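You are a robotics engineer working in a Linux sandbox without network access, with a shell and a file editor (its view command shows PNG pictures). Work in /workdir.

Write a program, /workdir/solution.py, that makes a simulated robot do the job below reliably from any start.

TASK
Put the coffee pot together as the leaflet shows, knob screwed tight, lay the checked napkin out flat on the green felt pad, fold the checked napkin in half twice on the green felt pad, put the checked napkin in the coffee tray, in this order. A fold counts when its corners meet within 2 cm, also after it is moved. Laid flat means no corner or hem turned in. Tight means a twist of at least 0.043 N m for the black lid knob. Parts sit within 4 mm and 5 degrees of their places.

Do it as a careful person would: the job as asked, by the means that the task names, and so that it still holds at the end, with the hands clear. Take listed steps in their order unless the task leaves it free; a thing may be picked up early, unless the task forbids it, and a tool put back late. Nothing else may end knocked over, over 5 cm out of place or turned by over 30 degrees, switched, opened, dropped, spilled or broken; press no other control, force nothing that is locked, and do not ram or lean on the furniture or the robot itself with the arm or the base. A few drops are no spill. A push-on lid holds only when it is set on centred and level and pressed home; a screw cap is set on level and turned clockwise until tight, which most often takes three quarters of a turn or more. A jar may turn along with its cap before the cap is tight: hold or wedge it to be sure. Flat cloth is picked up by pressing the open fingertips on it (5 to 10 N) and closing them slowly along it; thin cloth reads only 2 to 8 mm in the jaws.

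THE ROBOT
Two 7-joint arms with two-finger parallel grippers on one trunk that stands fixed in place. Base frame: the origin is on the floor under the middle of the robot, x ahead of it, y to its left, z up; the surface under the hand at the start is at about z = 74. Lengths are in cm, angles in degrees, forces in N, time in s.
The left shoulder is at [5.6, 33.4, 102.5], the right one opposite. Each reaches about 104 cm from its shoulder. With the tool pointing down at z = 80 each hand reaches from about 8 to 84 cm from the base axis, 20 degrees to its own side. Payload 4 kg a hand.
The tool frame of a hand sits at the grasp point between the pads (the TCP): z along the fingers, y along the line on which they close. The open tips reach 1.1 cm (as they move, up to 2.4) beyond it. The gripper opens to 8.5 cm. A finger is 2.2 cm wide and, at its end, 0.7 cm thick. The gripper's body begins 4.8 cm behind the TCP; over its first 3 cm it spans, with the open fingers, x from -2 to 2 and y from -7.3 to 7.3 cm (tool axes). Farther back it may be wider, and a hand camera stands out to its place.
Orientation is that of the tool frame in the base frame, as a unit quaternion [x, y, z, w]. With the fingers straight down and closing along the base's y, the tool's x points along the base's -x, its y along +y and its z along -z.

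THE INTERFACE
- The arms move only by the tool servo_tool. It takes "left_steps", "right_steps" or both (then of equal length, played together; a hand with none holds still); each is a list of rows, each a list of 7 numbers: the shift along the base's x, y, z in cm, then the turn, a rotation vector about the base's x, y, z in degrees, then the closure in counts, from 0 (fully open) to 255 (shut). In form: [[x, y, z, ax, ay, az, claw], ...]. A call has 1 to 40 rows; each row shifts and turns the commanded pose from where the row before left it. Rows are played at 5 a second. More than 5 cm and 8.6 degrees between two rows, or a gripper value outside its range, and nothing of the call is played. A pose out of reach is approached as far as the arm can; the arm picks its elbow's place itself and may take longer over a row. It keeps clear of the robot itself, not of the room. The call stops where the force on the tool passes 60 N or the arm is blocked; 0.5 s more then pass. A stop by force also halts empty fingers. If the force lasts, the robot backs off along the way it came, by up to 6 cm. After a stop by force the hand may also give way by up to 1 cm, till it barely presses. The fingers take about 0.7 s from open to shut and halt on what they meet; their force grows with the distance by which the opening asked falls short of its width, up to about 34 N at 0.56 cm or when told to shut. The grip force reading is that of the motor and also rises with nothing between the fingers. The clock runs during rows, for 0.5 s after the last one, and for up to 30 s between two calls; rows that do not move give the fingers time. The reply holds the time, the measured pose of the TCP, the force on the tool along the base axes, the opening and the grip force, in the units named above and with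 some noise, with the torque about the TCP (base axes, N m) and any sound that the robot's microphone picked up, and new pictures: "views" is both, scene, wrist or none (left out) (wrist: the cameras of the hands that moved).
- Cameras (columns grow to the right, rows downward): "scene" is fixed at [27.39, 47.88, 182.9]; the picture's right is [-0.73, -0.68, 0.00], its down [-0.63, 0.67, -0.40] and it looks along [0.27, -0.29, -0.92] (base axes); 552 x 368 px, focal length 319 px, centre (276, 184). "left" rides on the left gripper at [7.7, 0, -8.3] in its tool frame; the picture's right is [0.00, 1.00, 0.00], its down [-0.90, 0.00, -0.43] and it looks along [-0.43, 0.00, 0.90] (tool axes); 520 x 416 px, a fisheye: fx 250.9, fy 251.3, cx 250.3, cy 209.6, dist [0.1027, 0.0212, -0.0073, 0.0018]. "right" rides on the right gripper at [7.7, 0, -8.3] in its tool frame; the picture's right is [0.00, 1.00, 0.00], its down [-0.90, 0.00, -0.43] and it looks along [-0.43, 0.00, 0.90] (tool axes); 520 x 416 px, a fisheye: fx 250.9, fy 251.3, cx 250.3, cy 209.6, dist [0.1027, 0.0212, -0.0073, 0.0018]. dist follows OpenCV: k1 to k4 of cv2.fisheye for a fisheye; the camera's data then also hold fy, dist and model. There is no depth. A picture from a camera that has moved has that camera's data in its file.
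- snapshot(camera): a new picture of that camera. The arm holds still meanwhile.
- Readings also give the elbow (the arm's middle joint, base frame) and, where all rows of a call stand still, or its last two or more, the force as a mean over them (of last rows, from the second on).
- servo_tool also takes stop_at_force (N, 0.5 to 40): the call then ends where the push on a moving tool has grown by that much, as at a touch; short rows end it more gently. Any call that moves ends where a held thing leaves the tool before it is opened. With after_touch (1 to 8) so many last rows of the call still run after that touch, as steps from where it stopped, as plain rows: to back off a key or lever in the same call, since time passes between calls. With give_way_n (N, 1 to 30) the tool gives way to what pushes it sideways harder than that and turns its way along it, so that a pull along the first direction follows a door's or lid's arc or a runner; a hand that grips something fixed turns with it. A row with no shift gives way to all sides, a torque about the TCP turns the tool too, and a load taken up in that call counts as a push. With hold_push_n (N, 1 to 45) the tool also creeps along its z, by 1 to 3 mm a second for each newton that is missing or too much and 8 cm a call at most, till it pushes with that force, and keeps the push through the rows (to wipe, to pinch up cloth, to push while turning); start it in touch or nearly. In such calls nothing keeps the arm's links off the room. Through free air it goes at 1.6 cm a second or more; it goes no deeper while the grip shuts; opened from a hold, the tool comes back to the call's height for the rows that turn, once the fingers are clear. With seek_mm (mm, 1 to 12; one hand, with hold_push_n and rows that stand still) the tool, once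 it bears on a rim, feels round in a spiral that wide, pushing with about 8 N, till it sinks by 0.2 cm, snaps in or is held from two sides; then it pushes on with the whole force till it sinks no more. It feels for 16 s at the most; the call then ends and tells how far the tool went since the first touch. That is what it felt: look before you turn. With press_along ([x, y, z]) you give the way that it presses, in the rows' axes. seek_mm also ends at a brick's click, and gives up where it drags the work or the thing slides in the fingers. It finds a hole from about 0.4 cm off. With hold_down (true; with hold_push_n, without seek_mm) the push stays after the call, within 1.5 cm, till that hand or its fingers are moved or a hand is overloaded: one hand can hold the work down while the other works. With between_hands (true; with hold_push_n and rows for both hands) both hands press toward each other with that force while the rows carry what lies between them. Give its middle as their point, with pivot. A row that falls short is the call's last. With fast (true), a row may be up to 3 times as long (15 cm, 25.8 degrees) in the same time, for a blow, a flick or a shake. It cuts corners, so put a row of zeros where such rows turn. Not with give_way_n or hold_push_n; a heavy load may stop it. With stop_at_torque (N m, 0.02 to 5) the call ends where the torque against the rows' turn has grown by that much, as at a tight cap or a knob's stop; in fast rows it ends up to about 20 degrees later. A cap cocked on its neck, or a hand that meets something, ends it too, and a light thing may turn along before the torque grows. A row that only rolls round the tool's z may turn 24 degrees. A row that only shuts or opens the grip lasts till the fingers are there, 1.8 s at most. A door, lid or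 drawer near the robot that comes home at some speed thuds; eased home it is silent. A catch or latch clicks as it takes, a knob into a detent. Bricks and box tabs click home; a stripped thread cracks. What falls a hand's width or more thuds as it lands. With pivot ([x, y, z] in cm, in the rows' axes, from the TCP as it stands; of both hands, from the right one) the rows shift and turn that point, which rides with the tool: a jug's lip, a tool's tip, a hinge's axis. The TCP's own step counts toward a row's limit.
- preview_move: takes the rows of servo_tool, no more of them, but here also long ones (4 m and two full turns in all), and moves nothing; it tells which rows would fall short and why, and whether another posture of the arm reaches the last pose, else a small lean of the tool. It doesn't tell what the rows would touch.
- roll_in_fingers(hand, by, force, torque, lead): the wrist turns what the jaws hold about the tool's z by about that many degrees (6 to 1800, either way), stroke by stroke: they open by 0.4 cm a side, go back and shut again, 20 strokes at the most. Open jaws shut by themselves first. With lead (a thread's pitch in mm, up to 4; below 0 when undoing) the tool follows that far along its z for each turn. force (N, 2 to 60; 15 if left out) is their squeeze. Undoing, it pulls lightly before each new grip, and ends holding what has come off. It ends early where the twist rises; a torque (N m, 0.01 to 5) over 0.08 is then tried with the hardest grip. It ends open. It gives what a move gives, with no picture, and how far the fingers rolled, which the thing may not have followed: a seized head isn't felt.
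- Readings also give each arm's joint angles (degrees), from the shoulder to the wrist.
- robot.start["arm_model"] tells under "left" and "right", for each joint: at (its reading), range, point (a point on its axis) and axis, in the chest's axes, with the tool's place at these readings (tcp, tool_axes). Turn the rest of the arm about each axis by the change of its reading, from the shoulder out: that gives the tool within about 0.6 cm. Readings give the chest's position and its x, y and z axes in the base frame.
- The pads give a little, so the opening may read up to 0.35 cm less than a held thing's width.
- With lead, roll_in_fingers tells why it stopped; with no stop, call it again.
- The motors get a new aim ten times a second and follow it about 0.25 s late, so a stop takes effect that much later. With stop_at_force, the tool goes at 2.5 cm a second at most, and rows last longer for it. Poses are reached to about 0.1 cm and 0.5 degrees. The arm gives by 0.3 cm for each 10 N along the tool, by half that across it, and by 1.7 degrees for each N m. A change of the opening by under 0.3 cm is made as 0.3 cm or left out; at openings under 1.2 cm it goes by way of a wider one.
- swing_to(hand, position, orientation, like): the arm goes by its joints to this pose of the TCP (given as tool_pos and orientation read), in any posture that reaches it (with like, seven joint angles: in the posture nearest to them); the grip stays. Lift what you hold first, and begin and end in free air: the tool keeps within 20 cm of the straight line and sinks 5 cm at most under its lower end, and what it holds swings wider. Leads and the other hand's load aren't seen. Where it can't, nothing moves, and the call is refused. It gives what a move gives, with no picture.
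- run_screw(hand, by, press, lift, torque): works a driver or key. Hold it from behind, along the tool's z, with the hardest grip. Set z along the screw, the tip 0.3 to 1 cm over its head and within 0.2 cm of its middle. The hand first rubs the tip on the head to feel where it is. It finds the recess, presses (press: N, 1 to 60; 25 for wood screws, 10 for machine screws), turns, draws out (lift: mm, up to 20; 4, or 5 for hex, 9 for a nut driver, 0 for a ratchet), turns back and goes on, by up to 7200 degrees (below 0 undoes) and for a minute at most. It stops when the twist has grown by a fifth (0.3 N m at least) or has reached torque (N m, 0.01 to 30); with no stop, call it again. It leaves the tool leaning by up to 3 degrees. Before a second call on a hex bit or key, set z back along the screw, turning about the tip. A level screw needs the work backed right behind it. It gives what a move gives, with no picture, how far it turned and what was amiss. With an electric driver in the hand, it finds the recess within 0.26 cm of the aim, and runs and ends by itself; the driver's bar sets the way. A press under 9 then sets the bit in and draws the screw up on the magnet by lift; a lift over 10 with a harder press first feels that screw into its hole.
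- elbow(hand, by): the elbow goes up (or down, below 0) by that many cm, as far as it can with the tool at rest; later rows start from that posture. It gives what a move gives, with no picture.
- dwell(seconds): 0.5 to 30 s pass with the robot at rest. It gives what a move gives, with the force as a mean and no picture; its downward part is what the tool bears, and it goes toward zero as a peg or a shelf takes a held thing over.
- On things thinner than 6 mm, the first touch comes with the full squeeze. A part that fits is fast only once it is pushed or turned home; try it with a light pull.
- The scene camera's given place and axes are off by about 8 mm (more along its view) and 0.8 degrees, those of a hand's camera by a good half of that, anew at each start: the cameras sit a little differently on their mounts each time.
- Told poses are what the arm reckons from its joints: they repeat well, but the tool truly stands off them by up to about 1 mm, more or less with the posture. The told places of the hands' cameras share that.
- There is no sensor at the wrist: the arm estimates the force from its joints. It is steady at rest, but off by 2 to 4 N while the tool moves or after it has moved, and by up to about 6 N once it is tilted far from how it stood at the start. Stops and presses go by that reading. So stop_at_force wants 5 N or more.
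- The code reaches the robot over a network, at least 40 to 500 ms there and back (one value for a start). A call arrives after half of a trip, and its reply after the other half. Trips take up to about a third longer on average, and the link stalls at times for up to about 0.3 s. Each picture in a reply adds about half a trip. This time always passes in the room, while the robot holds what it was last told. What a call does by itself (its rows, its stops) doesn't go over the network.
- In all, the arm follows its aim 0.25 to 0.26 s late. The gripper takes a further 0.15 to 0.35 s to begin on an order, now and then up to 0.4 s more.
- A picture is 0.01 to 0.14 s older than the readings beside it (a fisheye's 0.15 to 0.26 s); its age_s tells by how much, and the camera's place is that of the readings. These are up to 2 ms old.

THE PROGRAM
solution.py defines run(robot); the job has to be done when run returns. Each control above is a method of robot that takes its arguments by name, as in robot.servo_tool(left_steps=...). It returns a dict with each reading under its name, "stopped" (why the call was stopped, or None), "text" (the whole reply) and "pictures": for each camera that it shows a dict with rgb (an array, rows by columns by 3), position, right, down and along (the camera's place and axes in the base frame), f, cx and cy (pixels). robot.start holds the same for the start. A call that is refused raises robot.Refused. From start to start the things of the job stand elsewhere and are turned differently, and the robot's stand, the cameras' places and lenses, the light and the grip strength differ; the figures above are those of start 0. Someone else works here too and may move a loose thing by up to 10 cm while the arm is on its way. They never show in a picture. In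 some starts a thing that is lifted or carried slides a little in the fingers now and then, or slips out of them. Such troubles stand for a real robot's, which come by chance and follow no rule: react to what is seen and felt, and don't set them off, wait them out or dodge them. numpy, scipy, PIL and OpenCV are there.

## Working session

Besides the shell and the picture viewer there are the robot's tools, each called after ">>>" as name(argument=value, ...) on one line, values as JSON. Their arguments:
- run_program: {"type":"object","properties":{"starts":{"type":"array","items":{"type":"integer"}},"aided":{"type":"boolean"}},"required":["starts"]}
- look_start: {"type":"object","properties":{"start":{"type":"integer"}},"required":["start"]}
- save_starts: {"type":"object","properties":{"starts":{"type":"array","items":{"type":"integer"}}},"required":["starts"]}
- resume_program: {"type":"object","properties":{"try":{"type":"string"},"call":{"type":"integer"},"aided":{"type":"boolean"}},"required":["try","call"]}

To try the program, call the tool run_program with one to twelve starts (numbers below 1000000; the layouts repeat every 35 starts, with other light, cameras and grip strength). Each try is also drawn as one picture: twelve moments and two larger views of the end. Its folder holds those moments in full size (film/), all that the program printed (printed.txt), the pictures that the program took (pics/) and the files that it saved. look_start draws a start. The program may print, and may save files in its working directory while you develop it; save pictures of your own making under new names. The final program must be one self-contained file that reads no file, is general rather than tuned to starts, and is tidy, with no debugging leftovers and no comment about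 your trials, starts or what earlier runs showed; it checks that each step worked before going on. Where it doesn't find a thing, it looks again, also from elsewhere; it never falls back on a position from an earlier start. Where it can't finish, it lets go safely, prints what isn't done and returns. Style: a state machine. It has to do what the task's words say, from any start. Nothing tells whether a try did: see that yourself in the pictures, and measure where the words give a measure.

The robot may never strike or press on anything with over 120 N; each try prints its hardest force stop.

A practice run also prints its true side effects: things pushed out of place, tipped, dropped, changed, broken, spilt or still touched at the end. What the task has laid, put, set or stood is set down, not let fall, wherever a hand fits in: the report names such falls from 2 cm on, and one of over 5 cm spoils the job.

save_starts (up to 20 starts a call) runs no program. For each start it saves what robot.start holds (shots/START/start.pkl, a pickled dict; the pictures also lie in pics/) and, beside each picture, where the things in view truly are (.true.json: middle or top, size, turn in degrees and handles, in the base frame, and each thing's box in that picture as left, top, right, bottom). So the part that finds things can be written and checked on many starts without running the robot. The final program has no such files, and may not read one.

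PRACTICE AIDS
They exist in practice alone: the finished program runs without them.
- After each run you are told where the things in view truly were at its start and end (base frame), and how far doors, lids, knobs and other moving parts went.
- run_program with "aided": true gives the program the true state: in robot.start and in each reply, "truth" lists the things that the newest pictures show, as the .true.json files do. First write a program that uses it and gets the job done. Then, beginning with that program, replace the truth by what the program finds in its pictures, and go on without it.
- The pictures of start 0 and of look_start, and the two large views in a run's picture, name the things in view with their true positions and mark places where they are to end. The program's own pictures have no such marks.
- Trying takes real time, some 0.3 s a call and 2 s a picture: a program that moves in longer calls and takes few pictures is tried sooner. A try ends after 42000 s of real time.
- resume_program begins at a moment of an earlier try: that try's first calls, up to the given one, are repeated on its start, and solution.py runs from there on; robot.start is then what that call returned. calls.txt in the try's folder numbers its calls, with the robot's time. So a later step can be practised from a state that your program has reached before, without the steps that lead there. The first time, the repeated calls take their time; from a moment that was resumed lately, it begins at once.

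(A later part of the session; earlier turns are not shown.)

```bash
cd /workdir; ls; ls src dev | head -150; wc -l src/*.py
```

```text
__pycache__
dev
pics
runs
shots
solution.py
src
start0
dev:
base0.py
cam0.py
cs.sh
e1.py
e10.py
e11.py
e12.py
e13.py
e2.py
e3.py
e4.py
e5.py
e6.py
e7.py
e8.py
e9.py
ed.py
ev.py
fin.py
final.py
kin.py
l2.sh
last.sh
ld.py
lg.sh
lib.py
lib_old.py
lp.py
lq.py
mk.sh
mont.py
mounts.pkl
o.png
o1.png
o2.png
o_fold_hang.py
orth.py
q.sh
res.sh
rng.sh
show.sh
src_bak1
src_bak10
src_bak11
src_bak12
src_bak2
src_bak3
src_bak4
src_bak5
src_bak6
src_bak7
src_bak8
src_bak9
src_stretch
t_22.py
t_22b.py
t_27.py
t_31.py
t_31b.py
t_all.py
t_ar.py
t_as.py
t_b.py
t_c.py
t_c1.py
t_cal.py
t_ck.py
t_ck10.py
t_ck11.py
t_ck2.py
t_ck3.py
t_ck4.py
t_ck5.py
t_ck6.py
t_ck7.py
t_ck8.py
t_ck9.py
t_close.py
t_corner.py
t_cr.py
t_curl.py
t_dent.py
t_dent2.py
t_dent3.py
t_dent4.py
t_edge.py
t_f.py
t_f1.py
t_f2.py
t_f3.py
t_fl.py
t_fo.py
t_ft.py
t_ft2.py
t_heap.py
t_held.py
t_hm.py
t_hv.py
t_hz.py
t_in.py
t_ins.py
t_ins2.py
t_ir.py
t_kn.py
t_lat.py
t_lat2.py
t_lat3.py
t_leaf.py
t_lf.py
t_ln.py
t_lo.py
t_ly.py
t_m.py
t_mc.py
t_mg.py
t_mv.py
t_off.py
t_one.py
t_p2.py
t_p3.py
t_p4.py
t_p5.py
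t_p6.py
t_p7.py
t_parts.py
t_pat.py
t_pd.py
t_pf.py
t_pinch.py
t_pk.py
t_plan.py
t_ps.py
t_quad.py
t_rm.py
t_rp.py
t_s5.py
t_sag.py
t_seq.py
t_sh.py
t_side.py
t_sl.py
t_sm.py
t_sm2.py
t_sp.py
t_sp2.py
t_sq.py
t_st.py
t_stn.py
t_sv.py
    70 src/a_geom.py
   150 src/b_view.py
   256 src/c_arm.py
    98 src/d_table.py
   195 src/e_parts.py
   174 src/f_cloth.py
   520 src/m_job.py
   313 src/n_cloth.py
   310 src/o_fold.py
    66 src/y_run.py
    74 src/z_dev.py
  2226 total
```

```bash
cd /workdir; cat src/m_job.py
```

```text
# ---------------------------------------------------------------- the state machine

class Machine:
    """Each state is a method that does one step, checks it and returns the next state."""

    patience = 8

    def __init__(self, rig):
        self.rig, self.room = rig, rig.room
        self.visits = Counter()

    def run(self):
        """Runs from the state begin to the end; False where a state has been tried too often."""
        state = self.begin
        while state is not None:
            self.visits[state.__name__] += 1
            if self.visits[state.__name__] > self.patience:
                with contextlib.suppress(Trouble, self.rig.robot.Refused):
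                    self.abandon()
                return False
            try:
                state = state()
            except (Trouble, self.rig.robot.Refused) as trouble:
                print("%s: %s" % (state.__name__, trouble))
                state = self.recover
        return True

    def abandon(self):
        for arm in self.rig.arms:
            self.free_hand(arm)

    def raise_hand(self, arm, by):
        self.rig.move({arm: [arm.within_reach(arm.goal._replace(pos=arm.pos + by * UP))]}, step=1.5)

    def free_hand(self, arm):
        """Opens the fingers a little and draws them back and up."""
        self.rig.grip(arm, min(arm.gap + 1.5, OPEN))
        self.rig.move({arm: [arm.within_reach(arm.goal._replace(pos=arm.pos - 4 * arm.axes[:, 2]))]}, step=1.5)
        self.raise_hand(arm, 5)

    def search_shift(self, state):
        """Nothing at first; then ever other and wider steps aside, for a state that looks for something."""
        return 4 * min(self.visits[state] - 1, 3) * heading(130 * self.visits[state])

    def view_tray(self, near):
        return self.rig.look(self.rig.right, viewpoint(at(near, TABLE), 40, 0, (30, 0)))

    def sight_tray(self, near):
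        tray = find_tray(self.view_tray(near), near, self.room.pad)
        self.room.tray = tray or self.room.tray
        return tray

    def rest_goal(self, arm):
        beside = 0.0 if self.room.pad is None else self.room.pad.centre[1]
        return Goal(np.array([48.0, beside + 36 * arm.side, TABLE + 34]), attitude(0, (14, 0)), OPEN)

    def park(self, arm):
        if abs(arm.axes[1, 2]) > 0.5:
            self.raise_hand(arm, max(TABLE + 26 - arm.pos[2], 0))
            self.rig.swing(arm, self.rest_goal(arm))
        if norm(arm.pos - self.rest_goal(arm).pos) > 2:
            self.rig.travel(arm, self.rest_goal(arm))
        if abs(arm.joints[2]) > 25:
            self.rig.swing(arm, self.rest_goal(arm))


class Bearings(Machine):
    """Finds the pad and calibrates both hand cameras on it."""

    def begin(self):
        for arm in self.rig.arms:
            self.rig.swing(arm, self.rest_goal(arm))
        return self.seek_pad

    def recover(self):
        return self.begin

    def seek_pad(self):
        ahead = np.array([58.0, (0, 15, -15)[(self.visits["seek_pad"] - 1) % 3], TABLE])
        self.room.pad = find_pad(self.rig.look(self.rig.right, viewpoint(ahead, 44)))
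        return self.seek_pad if self.room.pad is None else self.calibrate_camera

    def calibrate_camera(self):
        """Looks from far and from near, which tells a shift of the camera from a tilt."""
        arm = self.rig.left if self.rig.right.mount.any() else self.rig.right
        middle = at(self.room.pad.centre, PAD_TOP)
        looks = (0, 10, 36, 80, 8), (-16, 0, 17, 80, 0), (-16, 0, 17, -90, 0), (0, -10, 36, -70, 8), (0, 0, 42, 0, 14)
        views = [self.rig.look(arm, viewpoint(middle + [ahead, aside * arm.side, 0], distance, yaw * arm.side, (lean, 0)))
                 for ahead, aside, distance, yaw, lean in looks]
        mount, pad, misfit = calibrate(views, find_pad(views[-1]) or self.room.pad)
        if misfit > 0.1 or np.abs(mount).max() > 3:
            raise Trouble("the pad's edges do not fit")
        arm.mount, self.room.pad, self.room.napkin = mount, pad, pad.place([-5, -28])
        return self.seek_tray if arm is self.rig.right else None

    def seek_tray(self):
        if not self.sight_tray(self.room.pad.centre + [22, -32] + self.search_shift("seek_tray")):
            return self.seek_tray
        self.park(self.rig.right)
        return self.calibrate_camera


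class Assembly(Machine):
    """Stacks the parts on the pot in the leaflet's order with the left hand, and screws the knob tight."""

    def __init__(self, rig):
        super().__init__(rig)
        self.arm = rig.left
        self.stack = [POT]
        self.feet = {}
        self.spout = heading(0)
        self.held = self.stance = None
        self.sag = 0.0
        self.set_in = self.threaded = False

    @property
    def part(self):
        return LEAFLET[len(self.stack) - 1]

    @property
    def stack_top(self):
        return TABLE + max(part.seat + part.height for part in self.stack)

    def record(self, part, foot):
        self.feet[part] = foot
        self.room.posts[part.name] = [(foot, part.radius, foot[2] + part.height)]
        if part is POT:
            self.room.posts[part.name] += [(foot[:2] + out * self.spout, 1.5, foot[2] + part.height)
                                           for out in (-8.7, -6.5, 6.5, 8.7)]

    def holding(self, part):
        return self.arm.asked_gap == SHUT and -0.3 < self.arm.gap - part.grasp.width < 0.5

    def held_pose(self):
        """The held part's foot and axis in the base frame."""
        foot, axis = self.held
        return self.arm.pos + self.arm.axes @ foot, self.arm.axes @ axis

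    def note_held(self, foot, axis):
        self.held = (foot - self.arm.pos) @ self.arm.axes, axis @ self.arm.axes

    def carrying_goal(self, foot, yaw):
        """The goal that holds the part upright with its foot there."""
        axes = attitude(yaw)
        axis = axes @ self.held[1]
        axes = turn(unit(np.cross(axis, UP)) * np.degrees(np.arccos(np.clip(axis[2], -1, 1)))) @ axes
        return Goal(foot - axes @ self.held[0], axes, SHUT)

    def carry(self, part, foot, yaw):
        rim = self.held[0] + part.radius * unit(np.cross(at(heading(np.arange(0, 360, 30)), 0), self.held[1]))
        self.rig.travel(self.arm, self.carrying_goal(foot, yaw), rim, (part.name,), step=3)

    def grasp_goal(self, part):
        """The most upright grasp of the part that the arm reaches with room around the hand."""
        foot, grasp, arm = self.feet[part], part.grasp, self.arm
        options = []
        for swing, side, tilt in itertools.product(range(-140, 141, 20), (1, -1), (0, 8, 16, 24)):
            yaw = bearing(arm.outward(foot)) + swing
            axes = attitude(yaw, tilt * heading(yaw))
            tips = foot + at(side * grasp.radius * heading(yaw + 90), part.height - grasp.depth + tilt / 90)
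            goal = Goal(tips - tip_length(grasp.width) * axes[:, 2], axes, grasp.gap)
            room = self.room.clearance(arm.outline(goal), self.beneath(part))
            slack = arm.slack(goal._replace(pos=goal.pos + 4 * UP))
            options.append((min(room, 3) + 5 * min(slack, 0.3) - tilt / 16 - abs(swing) / 200, goal))
        return max(options, key=lambda option: option[0])[1]

    def slanting_approach(self, part):
        """Goals that lead the fingers from aside to the upper end of a part that has fallen over or is hemmed in.

        The hand leans as little as the room allows, both now and when it sets the part down upright.
        """
        (foot, axis, _), grasp, arm = self.stance, part.grasp, self.arm
        tilt = round(np.degrees(np.arccos(axis[2])))
        below = 0 if grasp.radius else grasp.depth / 2
        ways = [bearing(axis)] if tilt else range(0, 360, 20)
        options = []
        for way, swing, side, lean in itertools.product(ways, (0, 180), (1, -1), range(max(tilt - 65, 0), 66, 5)):
            axes = attitude(way + swing, -lean * heading(way))
            touch = foot + (part.height - below) * axis + at(side * grasp.radius * heading(way + 90), 0.25)
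            goals = [Goal(touch + (beyond - tip_length(grasp.width)) * axes[:, 2], axes, grasp.gap)
                     for beyond in (-3.8, grasp.depth - below)]
            room = sum(min(self.room.clearance(arm.outline(goal), [part.name]), 2) for goal in goals)
            goals.insert(0, arm.within_reach(goals[0]._replace(pos=goals[0].pos + part.height * UP)))
            slack = min(map(arm.slack, goals + [arm.within_reach(Goal(touch, attitude(way + swing)))]))
            if (tilt - lean if swing else lean) <= CAMERA_LEAN:
                options.append((room + 5 * min(slack, 0.3) - abs(lean - tilt / 2) / 40 - swing / 500, goals))
        return max(options, key=lambda option: option[0])[1]

    def beneath(self, part):
        """The names of the part and of those that it stands on."""
        return [other.name for other, foot in self.feet.items() if norm((foot - self.feet[part])[:2]) < 3]

    def sight(self, view, part, blur=0.0):
        """Follows the part if it has moved by more than the view's blur; how far, or None if it is not there."""
        foot = self.feet[part]
        sighting = find_part([view], part, foot, 3, foot[2])
        note("sight", part.name, sighting.foot, sighting.quality)
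        if sighting.quality < part.ring.least:
            return None
        if norm(sighting.foot - foot) > blur:
            self.record(part, sighting.foot)
        return norm(sighting.foot - foot)

    def seize(self, part, approach):
        self.rig.go({self.arm: approach}, stop_at_force=10)
        self.rig.grip(self.arm, SHUT)
        if not self.holding(part):
            raise Trouble("the jaws read %.1f cm on the %s" % (self.arm.gap, part.name))

    def take(self, part):
        """Grips the part, unless a look on the way shows that it stands elsewhere."""
        rig, arm = self.rig, self.arm
        goal = self.grasp_goal(part)
        grip = goal.pos - self.feet[part]
        on_table = self.feet[part][2] < TABLE + 1
        hovers = [Goal(part.height * UP - goal.axes @ [CAMERA_AT[0], 0, 4.5], goal.axes, OPEN),
                  goal._replace(pos=grip + (part.grasp.depth + 0.8) * UP)]
        for hover in hovers:
            hover = arm.within_reach(hover._replace(pos=self.feet[part] + hover.pos))
            if hover.gap == OPEN and (not on_table or self.room.clearance(arm.outline(hover), [part.name]) < 1.5):
                continue
            rig.travel(arm, hover if on_table else hover._replace(pos=hover.pos + 2.5 * UP))
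            moved = self.sight(rig.picture(arm), part, 0.45 * (part is KNOB and hover.gap < OPEN)) if on_table else 0
            if moved is None or moved > 0.7:
                raise Trouble("the %s is not where it was" % part.name)
        goal = goal._replace(pos=self.feet[part] + grip)
        self.seize(part, [goal._replace(pos=at(goal.pos, arm.pos[2] - 0.4)), goal])
        across = (self.feet[part] - arm.pos) @ arm.axes[:, 1]
        self.note_held(self.feet[part] + arm.axes[:, 1] * (np.sign(across) * part.grasp.radius - across), UP)
        self.sag = sag_of(rig.picture(arm), part, self.held_pose()[0])
        note("gripped", part.name, arm.gap, "nominal", err(part, self.held_pose()[0] + part.height / 2 * UP, arm), self.sag)

    def lower(self, *feet):
        """Lowers the held part's foot through these places till it is borne; how far short it stopped."""
        arm = self.arm
        grip = arm.pos - self.held_pose()[0]
        for _ in range(2):
            ahead = [foot for foot in feet[:-1] if foot[2] < self.held_pose()[0][2]] + [feet[-1]]
            self.rig.move({arm: [Goal(foot + grip) for foot in ahead]}, step=0.3, stop_at_force=7)
            if self.held_pose()[0][2] - feet[-1][2] < 0.15:
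                break
        return self.held_pose()[0][2] - feet[-1][2]

    def wiggle(self, foot):
        """Lets the held part down from this place of its foot in small circles, wider at each try, in which it finds a narrow fit."""
        start, radius = foot + self.arm.pos - self.held_pose()[0], np.interp(self.visits["seat"], [1, 4], [0.25, 0.55])
        circles = [Goal(start + at(radius * heading(45 * k), -k / 48)) for k in range(38)]
        self.rig.move({self.arm: circles}, step=0.4, stop_at_force=12)

    def let_go(self, part):
        foot = self.held_pose()[0]
        self.rig.grip(self.arm, part.grasp.width + 1.4)
        self.held = None
        self.record(part, foot)
        rise = part.grasp.depth + (3.5 if part is TAMPER else 1.5)
        self.raise_hand(self.arm, rise + 0.5)

    def look_down_on(self, target, closely=False):
        """A look with the fingers higher than all that may stand around, or a closer one where there is room."""
        near, far = (viewpoint(target, distance, bearing(self.arm.outward(target)))
                     for distance in (19, max(23, self.stack_top + 15 - target[2])))
        return self.rig.look(self.arm, near if closely and self.room.clearance(self.arm.outline(near)) > 2 else far)

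    # The states.

    def begin(self):
        return self.survey

    def recover(self):
        if self.held is not None and self.holding(self.part):
            return self.set_aside
        self.held = None
        self.free_hand(self.arm)
        if self.threaded:
            return self.screw
        near_stack = POT in self.feet and norm((self.arm.pos - self.feet[POT])[:2]) < 10
        return self.inspect if near_stack else self.survey

    def abandon(self):
        if self.held is not None and self.holding(self.part):
            self.set_aside()
        super().abandon()

    def survey(self):
        """Finds the pot and the loose parts; where one is missing, it looks again, and over the pad as well."""
        again = self.visits["survey"] > 1
        lookouts = [((-8, 36), (14, 0)), ((10, 38), (25, 0)), ((0, 52), (14, 10))] + [((-4, 8), (14, 0))] * again
        centre = self.room.pad.centre + 4 * again * heading(130 * self.visits["survey"])
        views = [self.rig.look(self.arm, viewpoint(at(centre + offset, TABLE), 40, 0, lean)) for offset, lean in lookouts]
        middle, half = self.room.pad.centre + [1, 38 - 12 * again], (23, 28 + 12 * again)
        found = []
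        for part in (POT, LID, CHAMBER, SIEVE, TAMPER, KNOB):
            if part in self.stack[1:]:
                continue
            shown = self.topmost if part is POT else part
            sighting = find_part(views, shown, middle, half, TABLE + shown.seat * (part is POT), found)
            note("survey", part.name, sighting.foot, sighting.quality)
            if sighting.quality < 1.5 * shown.ring.least:
                view = self.look_down_on(sighting.foot + shown.height * UP)
                sighting = find_part([view], shown, sighting.foot, 4, sighting.foot[2])
                note("closer", part.name, sighting.foot, sighting.quality)
            if sighting.quality < shown.ring.least and part is CHAMBER:
                sighting = sighting._replace(foot=find_blue_body(views, middle, half, found))
            if sighting.quality < shown.ring.least and part not in FIGURES:
                if part in (POT, self.part):
                    return self.survey
                continue
            found.append((part, at(sighting.foot, TABLE if part is POT else self.room.ground(sighting.foot))))
            if part is POT:
                self.spout = spout_line(views, found[0][1])
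                self.shift_stack(shown, sighting.foot)
            else:
                self.record(*found[-1])
        return self.measure_pot if len(self.stack) == 1 else self.appraise

    @property
    def topmost(self):
        return max(self.stack, key=lambda part: part.seat + part.height)

    def shift_stack(self, part, foot):
        """Follows the whole stack if one of its parts shows that it has been moved."""
        if POT not in self.feet:
            self.record(POT, foot)
        shift = at(foot - self.feet[part], 0)
        if norm(shift) > 0.6:
            for member in self.stack:
                self.record(member, self.feet[member] + shift)
        return norm(shift) > 0.6

    def measure_pot(self):
        moved = self.sight(self.look_down_on(at(self.feet[POT], self.stack_top)), POT)
        if moved is None:
            return self.survey
        return self.draw_pot if norm(self.overreach()) > 0.6 else self.appraise

    def overreach(self):
        """The shift of the pot that lets an upright hand work on top of the stack."""
        top = Goal(at(self.feet[POT], TABLE + 26), attitude(0))
        return self.arm.within_reach(top).pos - top.pos

    def draw_pot(self):
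        shift = self.overreach()
        self.take(POT)
        start = self.arm.pos + 0.6 * UP
        self.rig.move({self.arm: [Goal(start), Goal(start + shift + 0.5 * unit(shift))]}, step=0.5)
        self.lower(at(self.held_pose()[0], TABLE))
        self.let_go(POT)
        self.record(POT, at(self.feet[POT], TABLE))
        return self.measure_pot

    def appraise(self):
        """Looks whether the next part has fallen over. An upturned knob takes two quarter turns, the first in any direction."""
        part = self.part
        if part not in FIGURES:
            return self.pick if part in self.feet else self.survey
        view = self.look_down_on(self.feet[part] + part.height * UP, part is KNOB)
        foot, axis, quality = self.stance = find_stance(view, part, self.feet[part])
        if axis[2] == 1 and find_part([view], KNOB_HOLE, foot, 0.2, foot[2]).quality > KNOB_HOLE.ring.least:
            axis = at(unit((foot - self.feet[POT])[:2]), 0)
            self.stance = Sighting(foot + part.height / 2 * (UP - axis), axis, quality)
        if axis[2] < 1 and quality > FIGURES[part].least:
            return self.fetch_out
        return self.survey if self.sight(view, part) is None else self.pick

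    def fetch_out(self):
        part, arm = self.part, self.arm
        above, ready, goal = self.slanting_approach(part)
        self.rig.travel(arm, above)
        self.seize(part, [ready, goal])
        self.note_held(*self.stance[:2])
        self.rig.go({arm: [Goal(ready.pos), Goal(above.pos)]}, step=1)
        note("righting", yaw_and_lean(goal.axes), self.arm.gap); shot(self.rig, self.arm, "up")
        return self.set_aside

    def pick(self):
        part, arm, foot = self.part, self.arm, self.feet[self.part]
        on_stack = foot[2] > TABLE + 1
        if not on_stack and self.room.clearance(arm.outline(self.grasp_goal(part)), [part.name]) < 0.5:
            self.stance = Sighting(foot, UP, 1.0)
            return self.fetch_out
        self.take(part)
        self.rig.go({arm: [Goal(arm.pos + (max(self.stack_top - foot[2], 0) * on_stack + 2.5) * UP)]}, step=1)
        return self.set_aside if on_stack or (part is KNOB and self.held[1][2] > -0.998) else self.offer

    def set_aside(self):
        """Stands the part where there is most room for it and for the hand, to take it afresh."""
        def merit(spot, yaw):
            goal = self.carrying_goal(spot, yaw)
            room, hand_room = (self.room.clearance(points, [self.part.name]) for points in (spot[None], self.arm.outline(goal)))
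            return min(room, 3 * hand_room, 3 * self.arm.slack(goal)) - norm(spot) / 20 - abs(yaw) / 100

        spots = at(self.room.pad.centre + list(itertools.product(range(-14, 7, 4), range(26, 51, 4))), TABLE)
        spot, yaw = max(itertools.product(spots, (0, 90, -90)), key=lambda option: merit(*option))
        self.carry(self.part, spot + 2 * UP, yaw)
        self.lower(spot)
        self.let_go(self.part)
        self.record(self.part, spot)
        return self.survey

    def offer(self):
        """Holds the part just short of the stack, where one picture shows both."""
        part, outward = self.part, self.arm.outward(self.feet[POT])
        self.carry(part, at(self.feet[POT][:2] - 8.5 * outward, self.stack_top + 2.5), bearing(outward))
        if not self.holding(part):
            raise Trouble("the %s has slipped out" % part.name)
        view = self.rig.picture(self.arm)
        below = find_part([view], self.topmost, self.feet[self.topmost], 11, self.feet[self.topmost][2])
        note("below", below.foot - self.feet[self.topmost], below.quality)
        if below.quality < self.topmost.ring.least:
            raise Trouble("the pot is not where it was")
        if self.shift_stack(self.topmost, below.foot):
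            return self.set_aside if part is CHAMBER and norm(self.overreach()) > 0.6 else self.offer
        slid = sag_of(view, part, self.held_pose()[0]) - self.sag
        note("slid", slid)
        if slid > 0.3 and part in (CHAMBER, SIEVE):
            self.note_held(self.held_pose()[0] - slid * UP, UP)
        self.record(self.topmost, below.foot if self.topmost is not POT else (below.foot + self.feet[POT]) / 2)
        note("held", part.name, self.arm.gap, "nominal", err(part, self.held_pose()[0] + part.height / 2 * UP, self.arm))
        return self.start_thread if part is KNOB else self.seat

    def seat(self):
        """Enters the mouth below at its middle, and comes to rest on the pot's axis."""
        part, arm = self.part, self.arm
        mouth = at(self.feet[self.topmost], self.stack_top)
        over = self.carrying_goal(mouth + 2 * UP, bearing(arm.outward(mouth)))
        self.rig.go({arm: [over]}, step=2, rest=1)
        self.lower(mouth + 0.7 * UP, at(mouth, TABLE + part.seat + 1.45))
        if part in (TAMPER, SIEVE) or self.visits["seat"] > 1:
            self.wiggle(at(mouth, self.held_pose()[0][2]))
        short = self.lower(at(mouth, TABLE + part.seat + 0.5), at(self.feet[POT], TABLE + part.seat))
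        note("short", short)
        if short > (2.0 if part is TAMPER else 0.45):
            self.rig.move({arm: [over]}, step=1)
            return self.offer if self.visits["seat"] % 2 else self.set_aside
        self.let_go(part)
        self.set_in = True
        return self.inspect

    def inspect(self):
        """Looks whether the part sits in its place, or lies on top of the stack."""
        part = self.part
        view = self.look_down_on(at(self.feet[POT], max(self.stack_top, TABLE + part.seat + part.height)))
        shown = TAMPER_HEAD if part is TAMPER else part
        seated = find_part([view], shown, self.feet[POT], 2, TABLE + part.seat)
        note("inspect", part.name, seated.foot - self.feet[POT], seated.quality, "ERR", err(part, seated.foot + part.height / 2 * UP))
        play = 0.65 if part in (LID, KNOB) else 0.45
        sits = self.set_in and seated.quality > shown.ring.least and norm((seated.foot - self.feet[POT])[:2]) < play
        if sits and part is TAMPER:
            disc = find_part([view], TAMPER_DISC, seated.foot, 1.5, seated.foot[2])
            sits = disc.quality < TAMPER_DISC.ring.least or norm(disc.foot - seated.foot) < 0.4
        if sits:
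            self.record(part, seated.foot)
            self.stack.append(part)
            self.visits.clear()
            self.set_in = False
            return None if part is KNOB else self.appraise
        self.set_in = False
        if self.threaded:
            return self.screw
        atop = find_part([view], part, self.feet[POT], 5, self.stack_top)
        best = max(seated, atop, key=lambda sighting: sighting.quality)
        note("atop", atop.foot - self.feet[POT], atop.quality)
        if best.quality < part.ring.least:
            return self.survey
        self.record(part, best.foot)
        return self.pick

    def twist(self, angle, push):
        """Turns the knob clockwise while pressing, so that friction holds the lid."""
        count = int(angle / 12) + 1
        row = [0.0, 0.0, 0.0, *map(float, self.arm.axes[:, 2] * angle / count), counts(SHUT)]
        stopped = self.rig.play({self.arm: [[0.0] * 6 + [counts(SHUT)]] * 3 + [row] * count}, hold_push_n=push)
        if stopped:
            raise Trouble(stopped)

    def start_thread(self):
        """Sets the knob on the stud and gives it a first turn; it has caught if the lid then rises with it."""
        rig, arm, lid = self.rig, self.arm, self.feet[LID]
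        over = self.carrying_goal(at(lid, self.stack_top + 1.5), bearing(arm.outward(lid)) + STROKE / 2)
        rig.go({arm: [over._replace(pos=at(arm.pos, over.pos[2])), over]}, step=2)
        rig.settle(arm, over)
        short = self.lower(at(lid, TABLE + KNOB.seat + THREAD))
        note("short", short)
        if short > 0.2 or self.visits["start_thread"] > 1:
            rig.play({arm: [[0.0] * 6 + [counts(SHUT)]] * 3}, hold_push_n=6, seek_mm=3)
        self.twist(STROKE, 5)
        low = arm.pos
        rig.settle(arm, Goal(low + 1.7 * UP), step=0.5)
        view = rig.picture(arm)
        stayed, risen = (find_part([view], LID, lid, 0.5, lid[2] + rise).quality for rise in (0, 1.7))
        note("risen", stayed, risen, arm.pos - low)
        if risen < stayed:
            return self.offer
        rig.move({arm: [Goal(low + 0.1 * UP)]}, step=0.3, stop_at_force=10)
        self.held, self.threaded = None, True
        return self.screw

    def screw(self):
        """Runs the knob down with a turn to spare, then presses harder: the lid slips only above the wanted twist."""
        rig, arm = self.rig, self.arm
        grip = at(self.feet[POT], TABLE + KNOB.seat + KNOB.height - 1.2 + tip_length(KNOB.grasp.width))
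        middle, loose = bearing(arm.outward(grip)), KNOB.grasp.width + 1.7
        if norm(arm.pos - grip) > 2:
            rig.travel(arm, Goal(grip + 2.5 * UP, attitude(middle), loose))
        for angle, push in [(STROKE, 5)] * 6 + [(45, 12)] * 2:
            rig.grip(arm, loose)
            rig.move({arm: [Goal(grip + push / 15 * UP, attitude(middle + angle / 2))]})
            rig.settle(arm, Goal(grip))
            rig.grip(arm, SHUT)
            if not self.holding(KNOB):
                self.threaded = False
                raise Trouble("the knob is not on the lid")
            self.twist(angle, push)
        rig.settle(arm, Goal(grip + 0.1 * UP), step=0.3)
        self.note_held(at(grip, TABLE + KNOB.seat), UP)
        self.let_go(KNOB)
        self.set_in = True
        return self.inspect
```

```bash
cd /workdir; cat src/a_geom.py src/c_arm.py
```

```text
"""Puts the coffee pot together, then spreads, folds and stows the checked napkin.

Lengths are in cm, angles in degrees, forces in N, all in the robot's base frame.
The file runs from the ground up: geometry, cameras, arms, perception, and last the
state machine that does the job.
"""
import contextlib
import itertools
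from collections import Counter, namedtuple

import cv2
import numpy as np
from scipy import ndimage
from scipy.optimize import least_squares
from scipy.spatial.transform import Rotation

TABLE = 74.0
PAD_TOP = TABLE + 0.4
TABLE_EDGE = -22.0  # from the middle of the pad
UP = np.array([0.0, 0.0, 1.0])


# ---------------------------------------------------------------- geometry

def norm(v):
    return np.linalg.norm(v, axis=-1)


def unit(v):
    v = np.asarray(v, float)
    return v / (norm(v)[..., None] + 1e-12)


def heading(angle):
    """Unit vector(s) in the plane."""
    return np.stack([np.cos(np.radians(angle)), np.sin(np.radians(angle))], -1)


def bearing(v):
    v = np.asarray(v, float)
    return np.degrees(np.arctan2(v[..., 1], v[..., 0]))


def wrap(angle, period=360.0):
    return (angle + period / 2) % period - period / 2


def at(xy, z):
    """The point(s) over xy at height z."""
    xy = np.asarray(xy, float)[..., :2]
    return np.concatenate([xy, np.broadcast_to(z, xy.shape[:-1])[..., None]], -1)


def turn(rotvec):
    return Rotation.from_rotvec(rotvec, degrees=True).as_matrix()


def rotvec_of(matrix):
    return Rotation.from_matrix(matrix).as_rotvec(degrees=True)


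def attitude(yaw, lean=(0.0, 0.0)):
    """Tool axes with the camera toward yaw and the fingers swung from straight down by lean."""
    return turn([lean[1], -lean[0], 0.0]) @ turn(UP * yaw) @ np.diag([1.0, -1.0, -1.0])


def yaw_and_lean(axes):
    """Inverse of attitude."""
    lean = unit(axes[:2, 2]) * np.degrees(np.arccos(np.clip(-axes[2, 2], -1, 1)))
    return float(bearing(turn([-lean[1], lean[0], 0.0]) @ axes[:, 0])), lean


# ---------------------------------------------------------------- arms

WRIST_AND_CAMERA = np.concatenate([box_points((5.0, 10.3), (-2.5, 2.5), (-13.0, -7.0)),
                                   box_points((4.0, 8.0), (-4.5, 4.5), (-22.0, -15.0))]
                                  + [at(4.6 * heading(np.arange(0, 360, 45)), z) for z in range(-35, -10, 4)])


class Trouble(Exception):
    """A step did not go as planned."""


class Spoilt(Exception):
    """The napkin is in disorder, and has to be laid out anew."""


def counts(gap):
    return float(np.clip(255 * (1 - gap / OPEN), 0, 255))


class Arm:
    """One arm's latest readings, and what it can reach."""

    def __init__(self, name, start):
        self.name = name
        self.side = 1 if name == "left" else -1
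        model = start["arm_model"][name]
        joints = np.array(model["point"], float)
        self.shoulder = np.array(start["chest position"]) + at(joints[0], joints[1][2])
        self.upper, self.fore = norm(joints[3] - joints[1]), norm(joints[5] - joints[3])
        self.hand = norm(np.array(model["tcp"]) - joints[5])
        self.mount = np.zeros(6)
        self.read(start)
        self.asked_gap = self.gap if start[name + "_grip_force"] < 5 else SHUT

    def read(self, reply):
        self.pos = np.array(reply[self.name + "_tool_pos"], float)
        self.axes = Rotation.from_quat(reply[self.name + "_orientation"]).as_matrix()
        self.force = np.array(reply[self.name + "_contact_force"], float)
        self.torque = np.array(reply[self.name + "_torque"], float)
        self.gap = reply[self.name + "_finger_gap"]
        self.joints = np.array(reply[self.name + "_joint angles"], float)

    @property
    def goal(self):
        return Goal(self.pos, self.axes, self.asked_gap)

    @property
    def fingertips(self):
        return self.pos + tip_length(self.gap) * self.axes[:, 2]

    def outward(self, point):
        return unit(np.asarray(point)[:2] - self.shoulder[:2])

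    def unwound(self, yaw, pos, lean=(0.0, 0.0)):
        """The same yaw, within the half turn that the wrist has on either side."""
        axes = attitude(0.0, lean)
        elbow, wrist = self.forearm(Goal(at(pos, pos[2] if len(pos) > 2 else TABLE), axes))
        middle = -bearing((wrist - elbow) @ axes)
        return middle + wrap(yaw - middle)

    def forearm(self, goal):
        """Where elbow and wrist are at the goal, with the elbow up."""
        wrist = goal.pos - self.hand * goal.axes[:, 2]
        span = wrist - self.shoulder
        along = (norm(span) ** 2 + self.upper ** 2 - self.fore ** 2) / (2 * norm(span))
        lift = np.cross(unit(span), unit(np.cross(UP, span)))
        return self.shoulder + along * unit(span) + np.sqrt(max(self.upper ** 2 - along ** 2, 0)) * lift, wrist

    def posture(self, goal):
        """The joint angles at the goal, with the elbow up."""
        elbow, wrist = self.forearm(goal)
        upper, fore, tool = unit(elbow - self.shoulder), unit(wrist - elbow), goal.axes[:, 2]
        out = at(self.outward(wrist), 0)
        left = np.cross(UP, out)
        pitches = [bearing([link[2], link @ out]) % 360 for link in (upper, fore)]
        twists = -self.side * np.array([bearing(out), -bearing([tool @ np.cross(left, fore), tool @ left]), bearing(fore @ goal.axes)])
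        return [twists[0], wrap(pitches[0]), 0, wrap(pitches[1] - pitches[0]), twists[1], np.degrees(np.arccos(tool @ fore)), twists[2]]

    def slack(self, goal):
        """Margin to the arm's nearest limit; 3 degrees count as 1 cm."""
        elbow, wrist = self.forearm(goal)
        span = wrist - self.shoulder
        forearm = unit(wrist - elbow) @ goal.axes
        bend, roll = np.degrees(np.arccos(np.clip(forearm[2], -1, 1))), abs(bearing(forearm))
        return min(self.upper + self.fore - 0.5 - norm(span), norm(span) - 25, norm(span[:2]) - 18,
                   (113 - bend) / 3, (bend - 12) / 3, (165 - roll) / 3)

    def outline(self, goal, load=None):
        """Points on forearm and hand at the goal, and on the load, which is given in the tool frame."""
        local = np.concatenate(gripper_solids(goal.gap) + [WRIST_AND_CAMERA] + ([] if load is None else [load]))
        forearm = np.linspace(*self.forearm(goal), 7)[:, None] + 4.5 * np.r_[np.eye(3), -np.eye(3)]
        return np.r_[goal.pos + local @ goal.axes.T, forearm.reshape(-1, 3)]

    def within_reach(self, goal):
        """The goal, drawn in toward the shoulder if the arm is too short for it."""
        span = goal.pos - self.hand * goal.axes[:, 2] - self.shoulder
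        level = np.sqrt(max((self.upper + self.fore - 1.0) ** 2 - span[2] ** 2, 0))
        return goal._replace(pos=goal.pos - at(unit(span[:2]), 0) * max(norm(span[:2]) - level, 0))


def goals_between(arm, start, goal, count):
    """Even steps from one full goal to another, turning the way that the wrist allows."""
    ends = []
    for end in (start, goal):
        yaw, lean = yaw_and_lean(end.axes)
        ends.append(np.r_[end.pos, arm.unwound(yaw, end.pos, lean), lean, end.gap])
    return [Goal(step[:3], attitude(step[3], step[4:6]), step[6]) for step in np.linspace(*ends, count + 1)]


def rows_between(arm, start, goal, count):
    return [[*map(float, then.pos - now.pos), *map(float, rotvec_of(then.axes @ now.axes.T)), counts(then.gap)]
            for now, then in itertools.pairwise(goals_between(arm, start, goal, count))]


def room_between(goals):
    """The room between the two arms at {arm: goal}, beyond what the robot keeps between its links."""
    if len(goals) < 2:
        return np.inf
    hands = [arm.outline(goal)[::2] for arm, goal in goals.items()]
    links = [np.concatenate([np.linspace(*ends, 12) for ends in itertools.pairwise(
        [arm.shoulder, *arm.forearm(goal), goal.pos - 14 * goal.axes[:, 2]])]) for arm, goal in goals.items()]
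    return min(norm(hands[0][:, None] - hands[1]).min() - 2.3, norm(links[0][:, None] - links[1]).min() - 15)


class Room:
    """Where things were last seen, and how the napkin looked when it lay flat.

    The hands must keep clear of posts (upright cylinders), the leaflet and the tray's walls.
    """

    def __init__(self):
        self.pad = self.tray = self.napkin = self.flat = None
        self.posts = {}

    def ground(self, xy):
        return PAD_TOP if self.pad.beyond(xy) < 0 else TRAY_FLOOR if self.tray.beyond(xy) < 0 else TABLE

    def clearance(self, points, ignore=()):
        least = 10.0
        for name, posts in self.posts.items():
            for xy, radius, top in () if name in ignore else posts:
                aside, above = norm(points[:, :2] - xy[:2]) - radius, points[:, 2] - top
                least = min(least, np.maximum(aside, above).min())
        if self.pad is not None:
            x, y, z = (points - at(self.pad.centre, TABLE)).T
            least = min(least, np.max([25 + 0.35 * z - x, np.abs(y - 18) - 30, z - 27], 0).min())
        if self.tray is not None and "tray" not in ignore:
            least = min(least, np.maximum(np.abs(self.tray.beyond(points) + 0.3) - 0.3, points[:, 2] - TRAY_RIM).min())
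        return least


class Rig:
    """The robot's controls, in terms of goals in the base frame."""

    def __init__(self, robot):
        self.robot = robot
        self.room = Room()
        self.left, self.right = self.arms = Arm("left", robot.start), Arm("right", robot.start)

    def other(self, arm):
        return self.right if arm is self.left else self.left

    def call(self, control, **arguments):
        reply = getattr(self.robot, control)(**arguments)
        for arm in self.arms:
            arm.read(reply)
        return reply

    def play(self, rows, **options):
        """Plays {arm: rows}; returns why the robot stopped early, or None."""
        for first in range(0, len(next(iter(rows.values()))), 40):
            batch = {arm: own[first:first + 40] for arm, own in rows.items()}
            reply = self.call("servo_tool", **{arm.name + "_steps": own for arm, own in batch.items()}, **options)
            for arm, own in batch.items():
                arm.asked_gap = OPEN * (1 - own[-1][6] / 255)
            if reply["stopped"]:
                return reply["stopped"]
        return None

    def move(self, paths, step=4.5, rest=0, **options):
        """Leads each arm of {arm: goals} through its goals, in step; what a goal leaves out stays."""
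        now = {arm: arm.goal for arm in paths}
        rows = {arm: [] for arm in paths}
        for goals in zip(*paths.values()):
            then = {arm: Goal(*(old if new is None else new for old, new in zip(now[arm], goal)))
                    for arm, goal in zip(paths, goals)}
            trial = np.concatenate([rows_between(arm, now[arm], then[arm], 4) for arm in paths])
            count = int(4 * max(norm(trial[:, :3]).max() / step, norm(trial[:, 3:6]).max() / min(3 * step, 8))) + 1
            for arm in paths:
                rows[arm] += rows_between(arm, now[arm], then[arm], count)
            now = then
        for arm in paths:
            rows[arm] += [[0.0] * 6 + [counts(now[arm].gap)]] * rest
        stopped = self.play(rows, **options)
        if not stopped and any(norm(arm.pos - now[arm].pos) > 1.0 for arm in paths):
            return "the move fell short"
        return stopped

    def go(self, paths, **options):
        """A move that has to arrive."""
        stopped = self.move(paths, **options)
        if stopped:
            raise Trouble(stopped)

    def settle(self, arm, goal, step=1.0):
        """Ends exactly at the goal: after a push, the first move is off by what the arm gave."""
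        for _ in range(3):
            self.move({arm: [goal]}, step=step, rest=1)
            if norm(arm.pos - goal.pos) < 0.12:
                break

    def route(self, arm, goal, load=None, ignore=()):
        """Goals that lead up, across and down to the goal, as low as what stands between allows."""
        def margin(here):
            return min(self.room.clearance(arm.outline(here, load), ignore), arm.slack(here) + 2, 2.0)

        def worst(start, end):
            return min(map(margin, goals_between(arm, start, end, 5 + int(norm(end.pos - start.pos) / 3))))

        start = arm.goal
        if margin(goal) > 0.3 and arm.slack(goal) > -0.6:
            for height in min(start.pos[2], goal.pos[2]) + np.arange(0, 40, 3.0):
                first, second = (arm.within_reach(end._replace(pos=at(end.pos, max(end.pos[2], height))))
                                 for end in (start, goal))
                if (worst(first, second) > max(min(margin(start), margin(goal)) - 0.3, 0.3)
                        and worst(start, first) > min(margin(start) - 0.3, 0.5) and worst(second, goal) > 0.3):
                    return [first, second, goal]
        raise Trouble("no clear way for the %s hand" % arm.name)

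    def travel(self, arm, goal, load=None, ignore=(), step=4.5):
        self.go({arm: self.route(arm, goal, load, ignore)}, step=step, rest=2)

    def look(self, arm, goal):
        self.travel(arm, arm.within_reach(goal))
        return self.picture(arm)

    def grip(self, arm, gap):
        return self.play({arm: [[0.0] * 6 + [counts(gap)]]})

    def swing(self, arm, goal):
        """Goes by the joints to the goal, with the elbow up."""
        self.call("swing_to", hand=arm.name, position=[float(c) for c in goal.pos],
                  orientation=[float(c) for c in Rotation.from_matrix(goal.axes).as_quat()],
                  like=[float(angle) for angle in arm.posture(goal)])

    def picture(self, arm):
        return View(self.robot.snapshot(camera=arm.name)["pictures"][arm.name], arm)


def viewpoint(target, distance, yaw=0.0, lean=None):
    """A goal that shows the target in the middle of the part of the picture that the fingers leave free."""
    axes = attitude(yaw, 14 * heading(yaw) if lean is None else lean)
    sight = np.array([-np.sin(np.radians(14)), 0.0, np.cos(np.radians(14))])
    return Goal(target - axes @ (CAMERA_AT + distance * sight), axes, OPEN)
```

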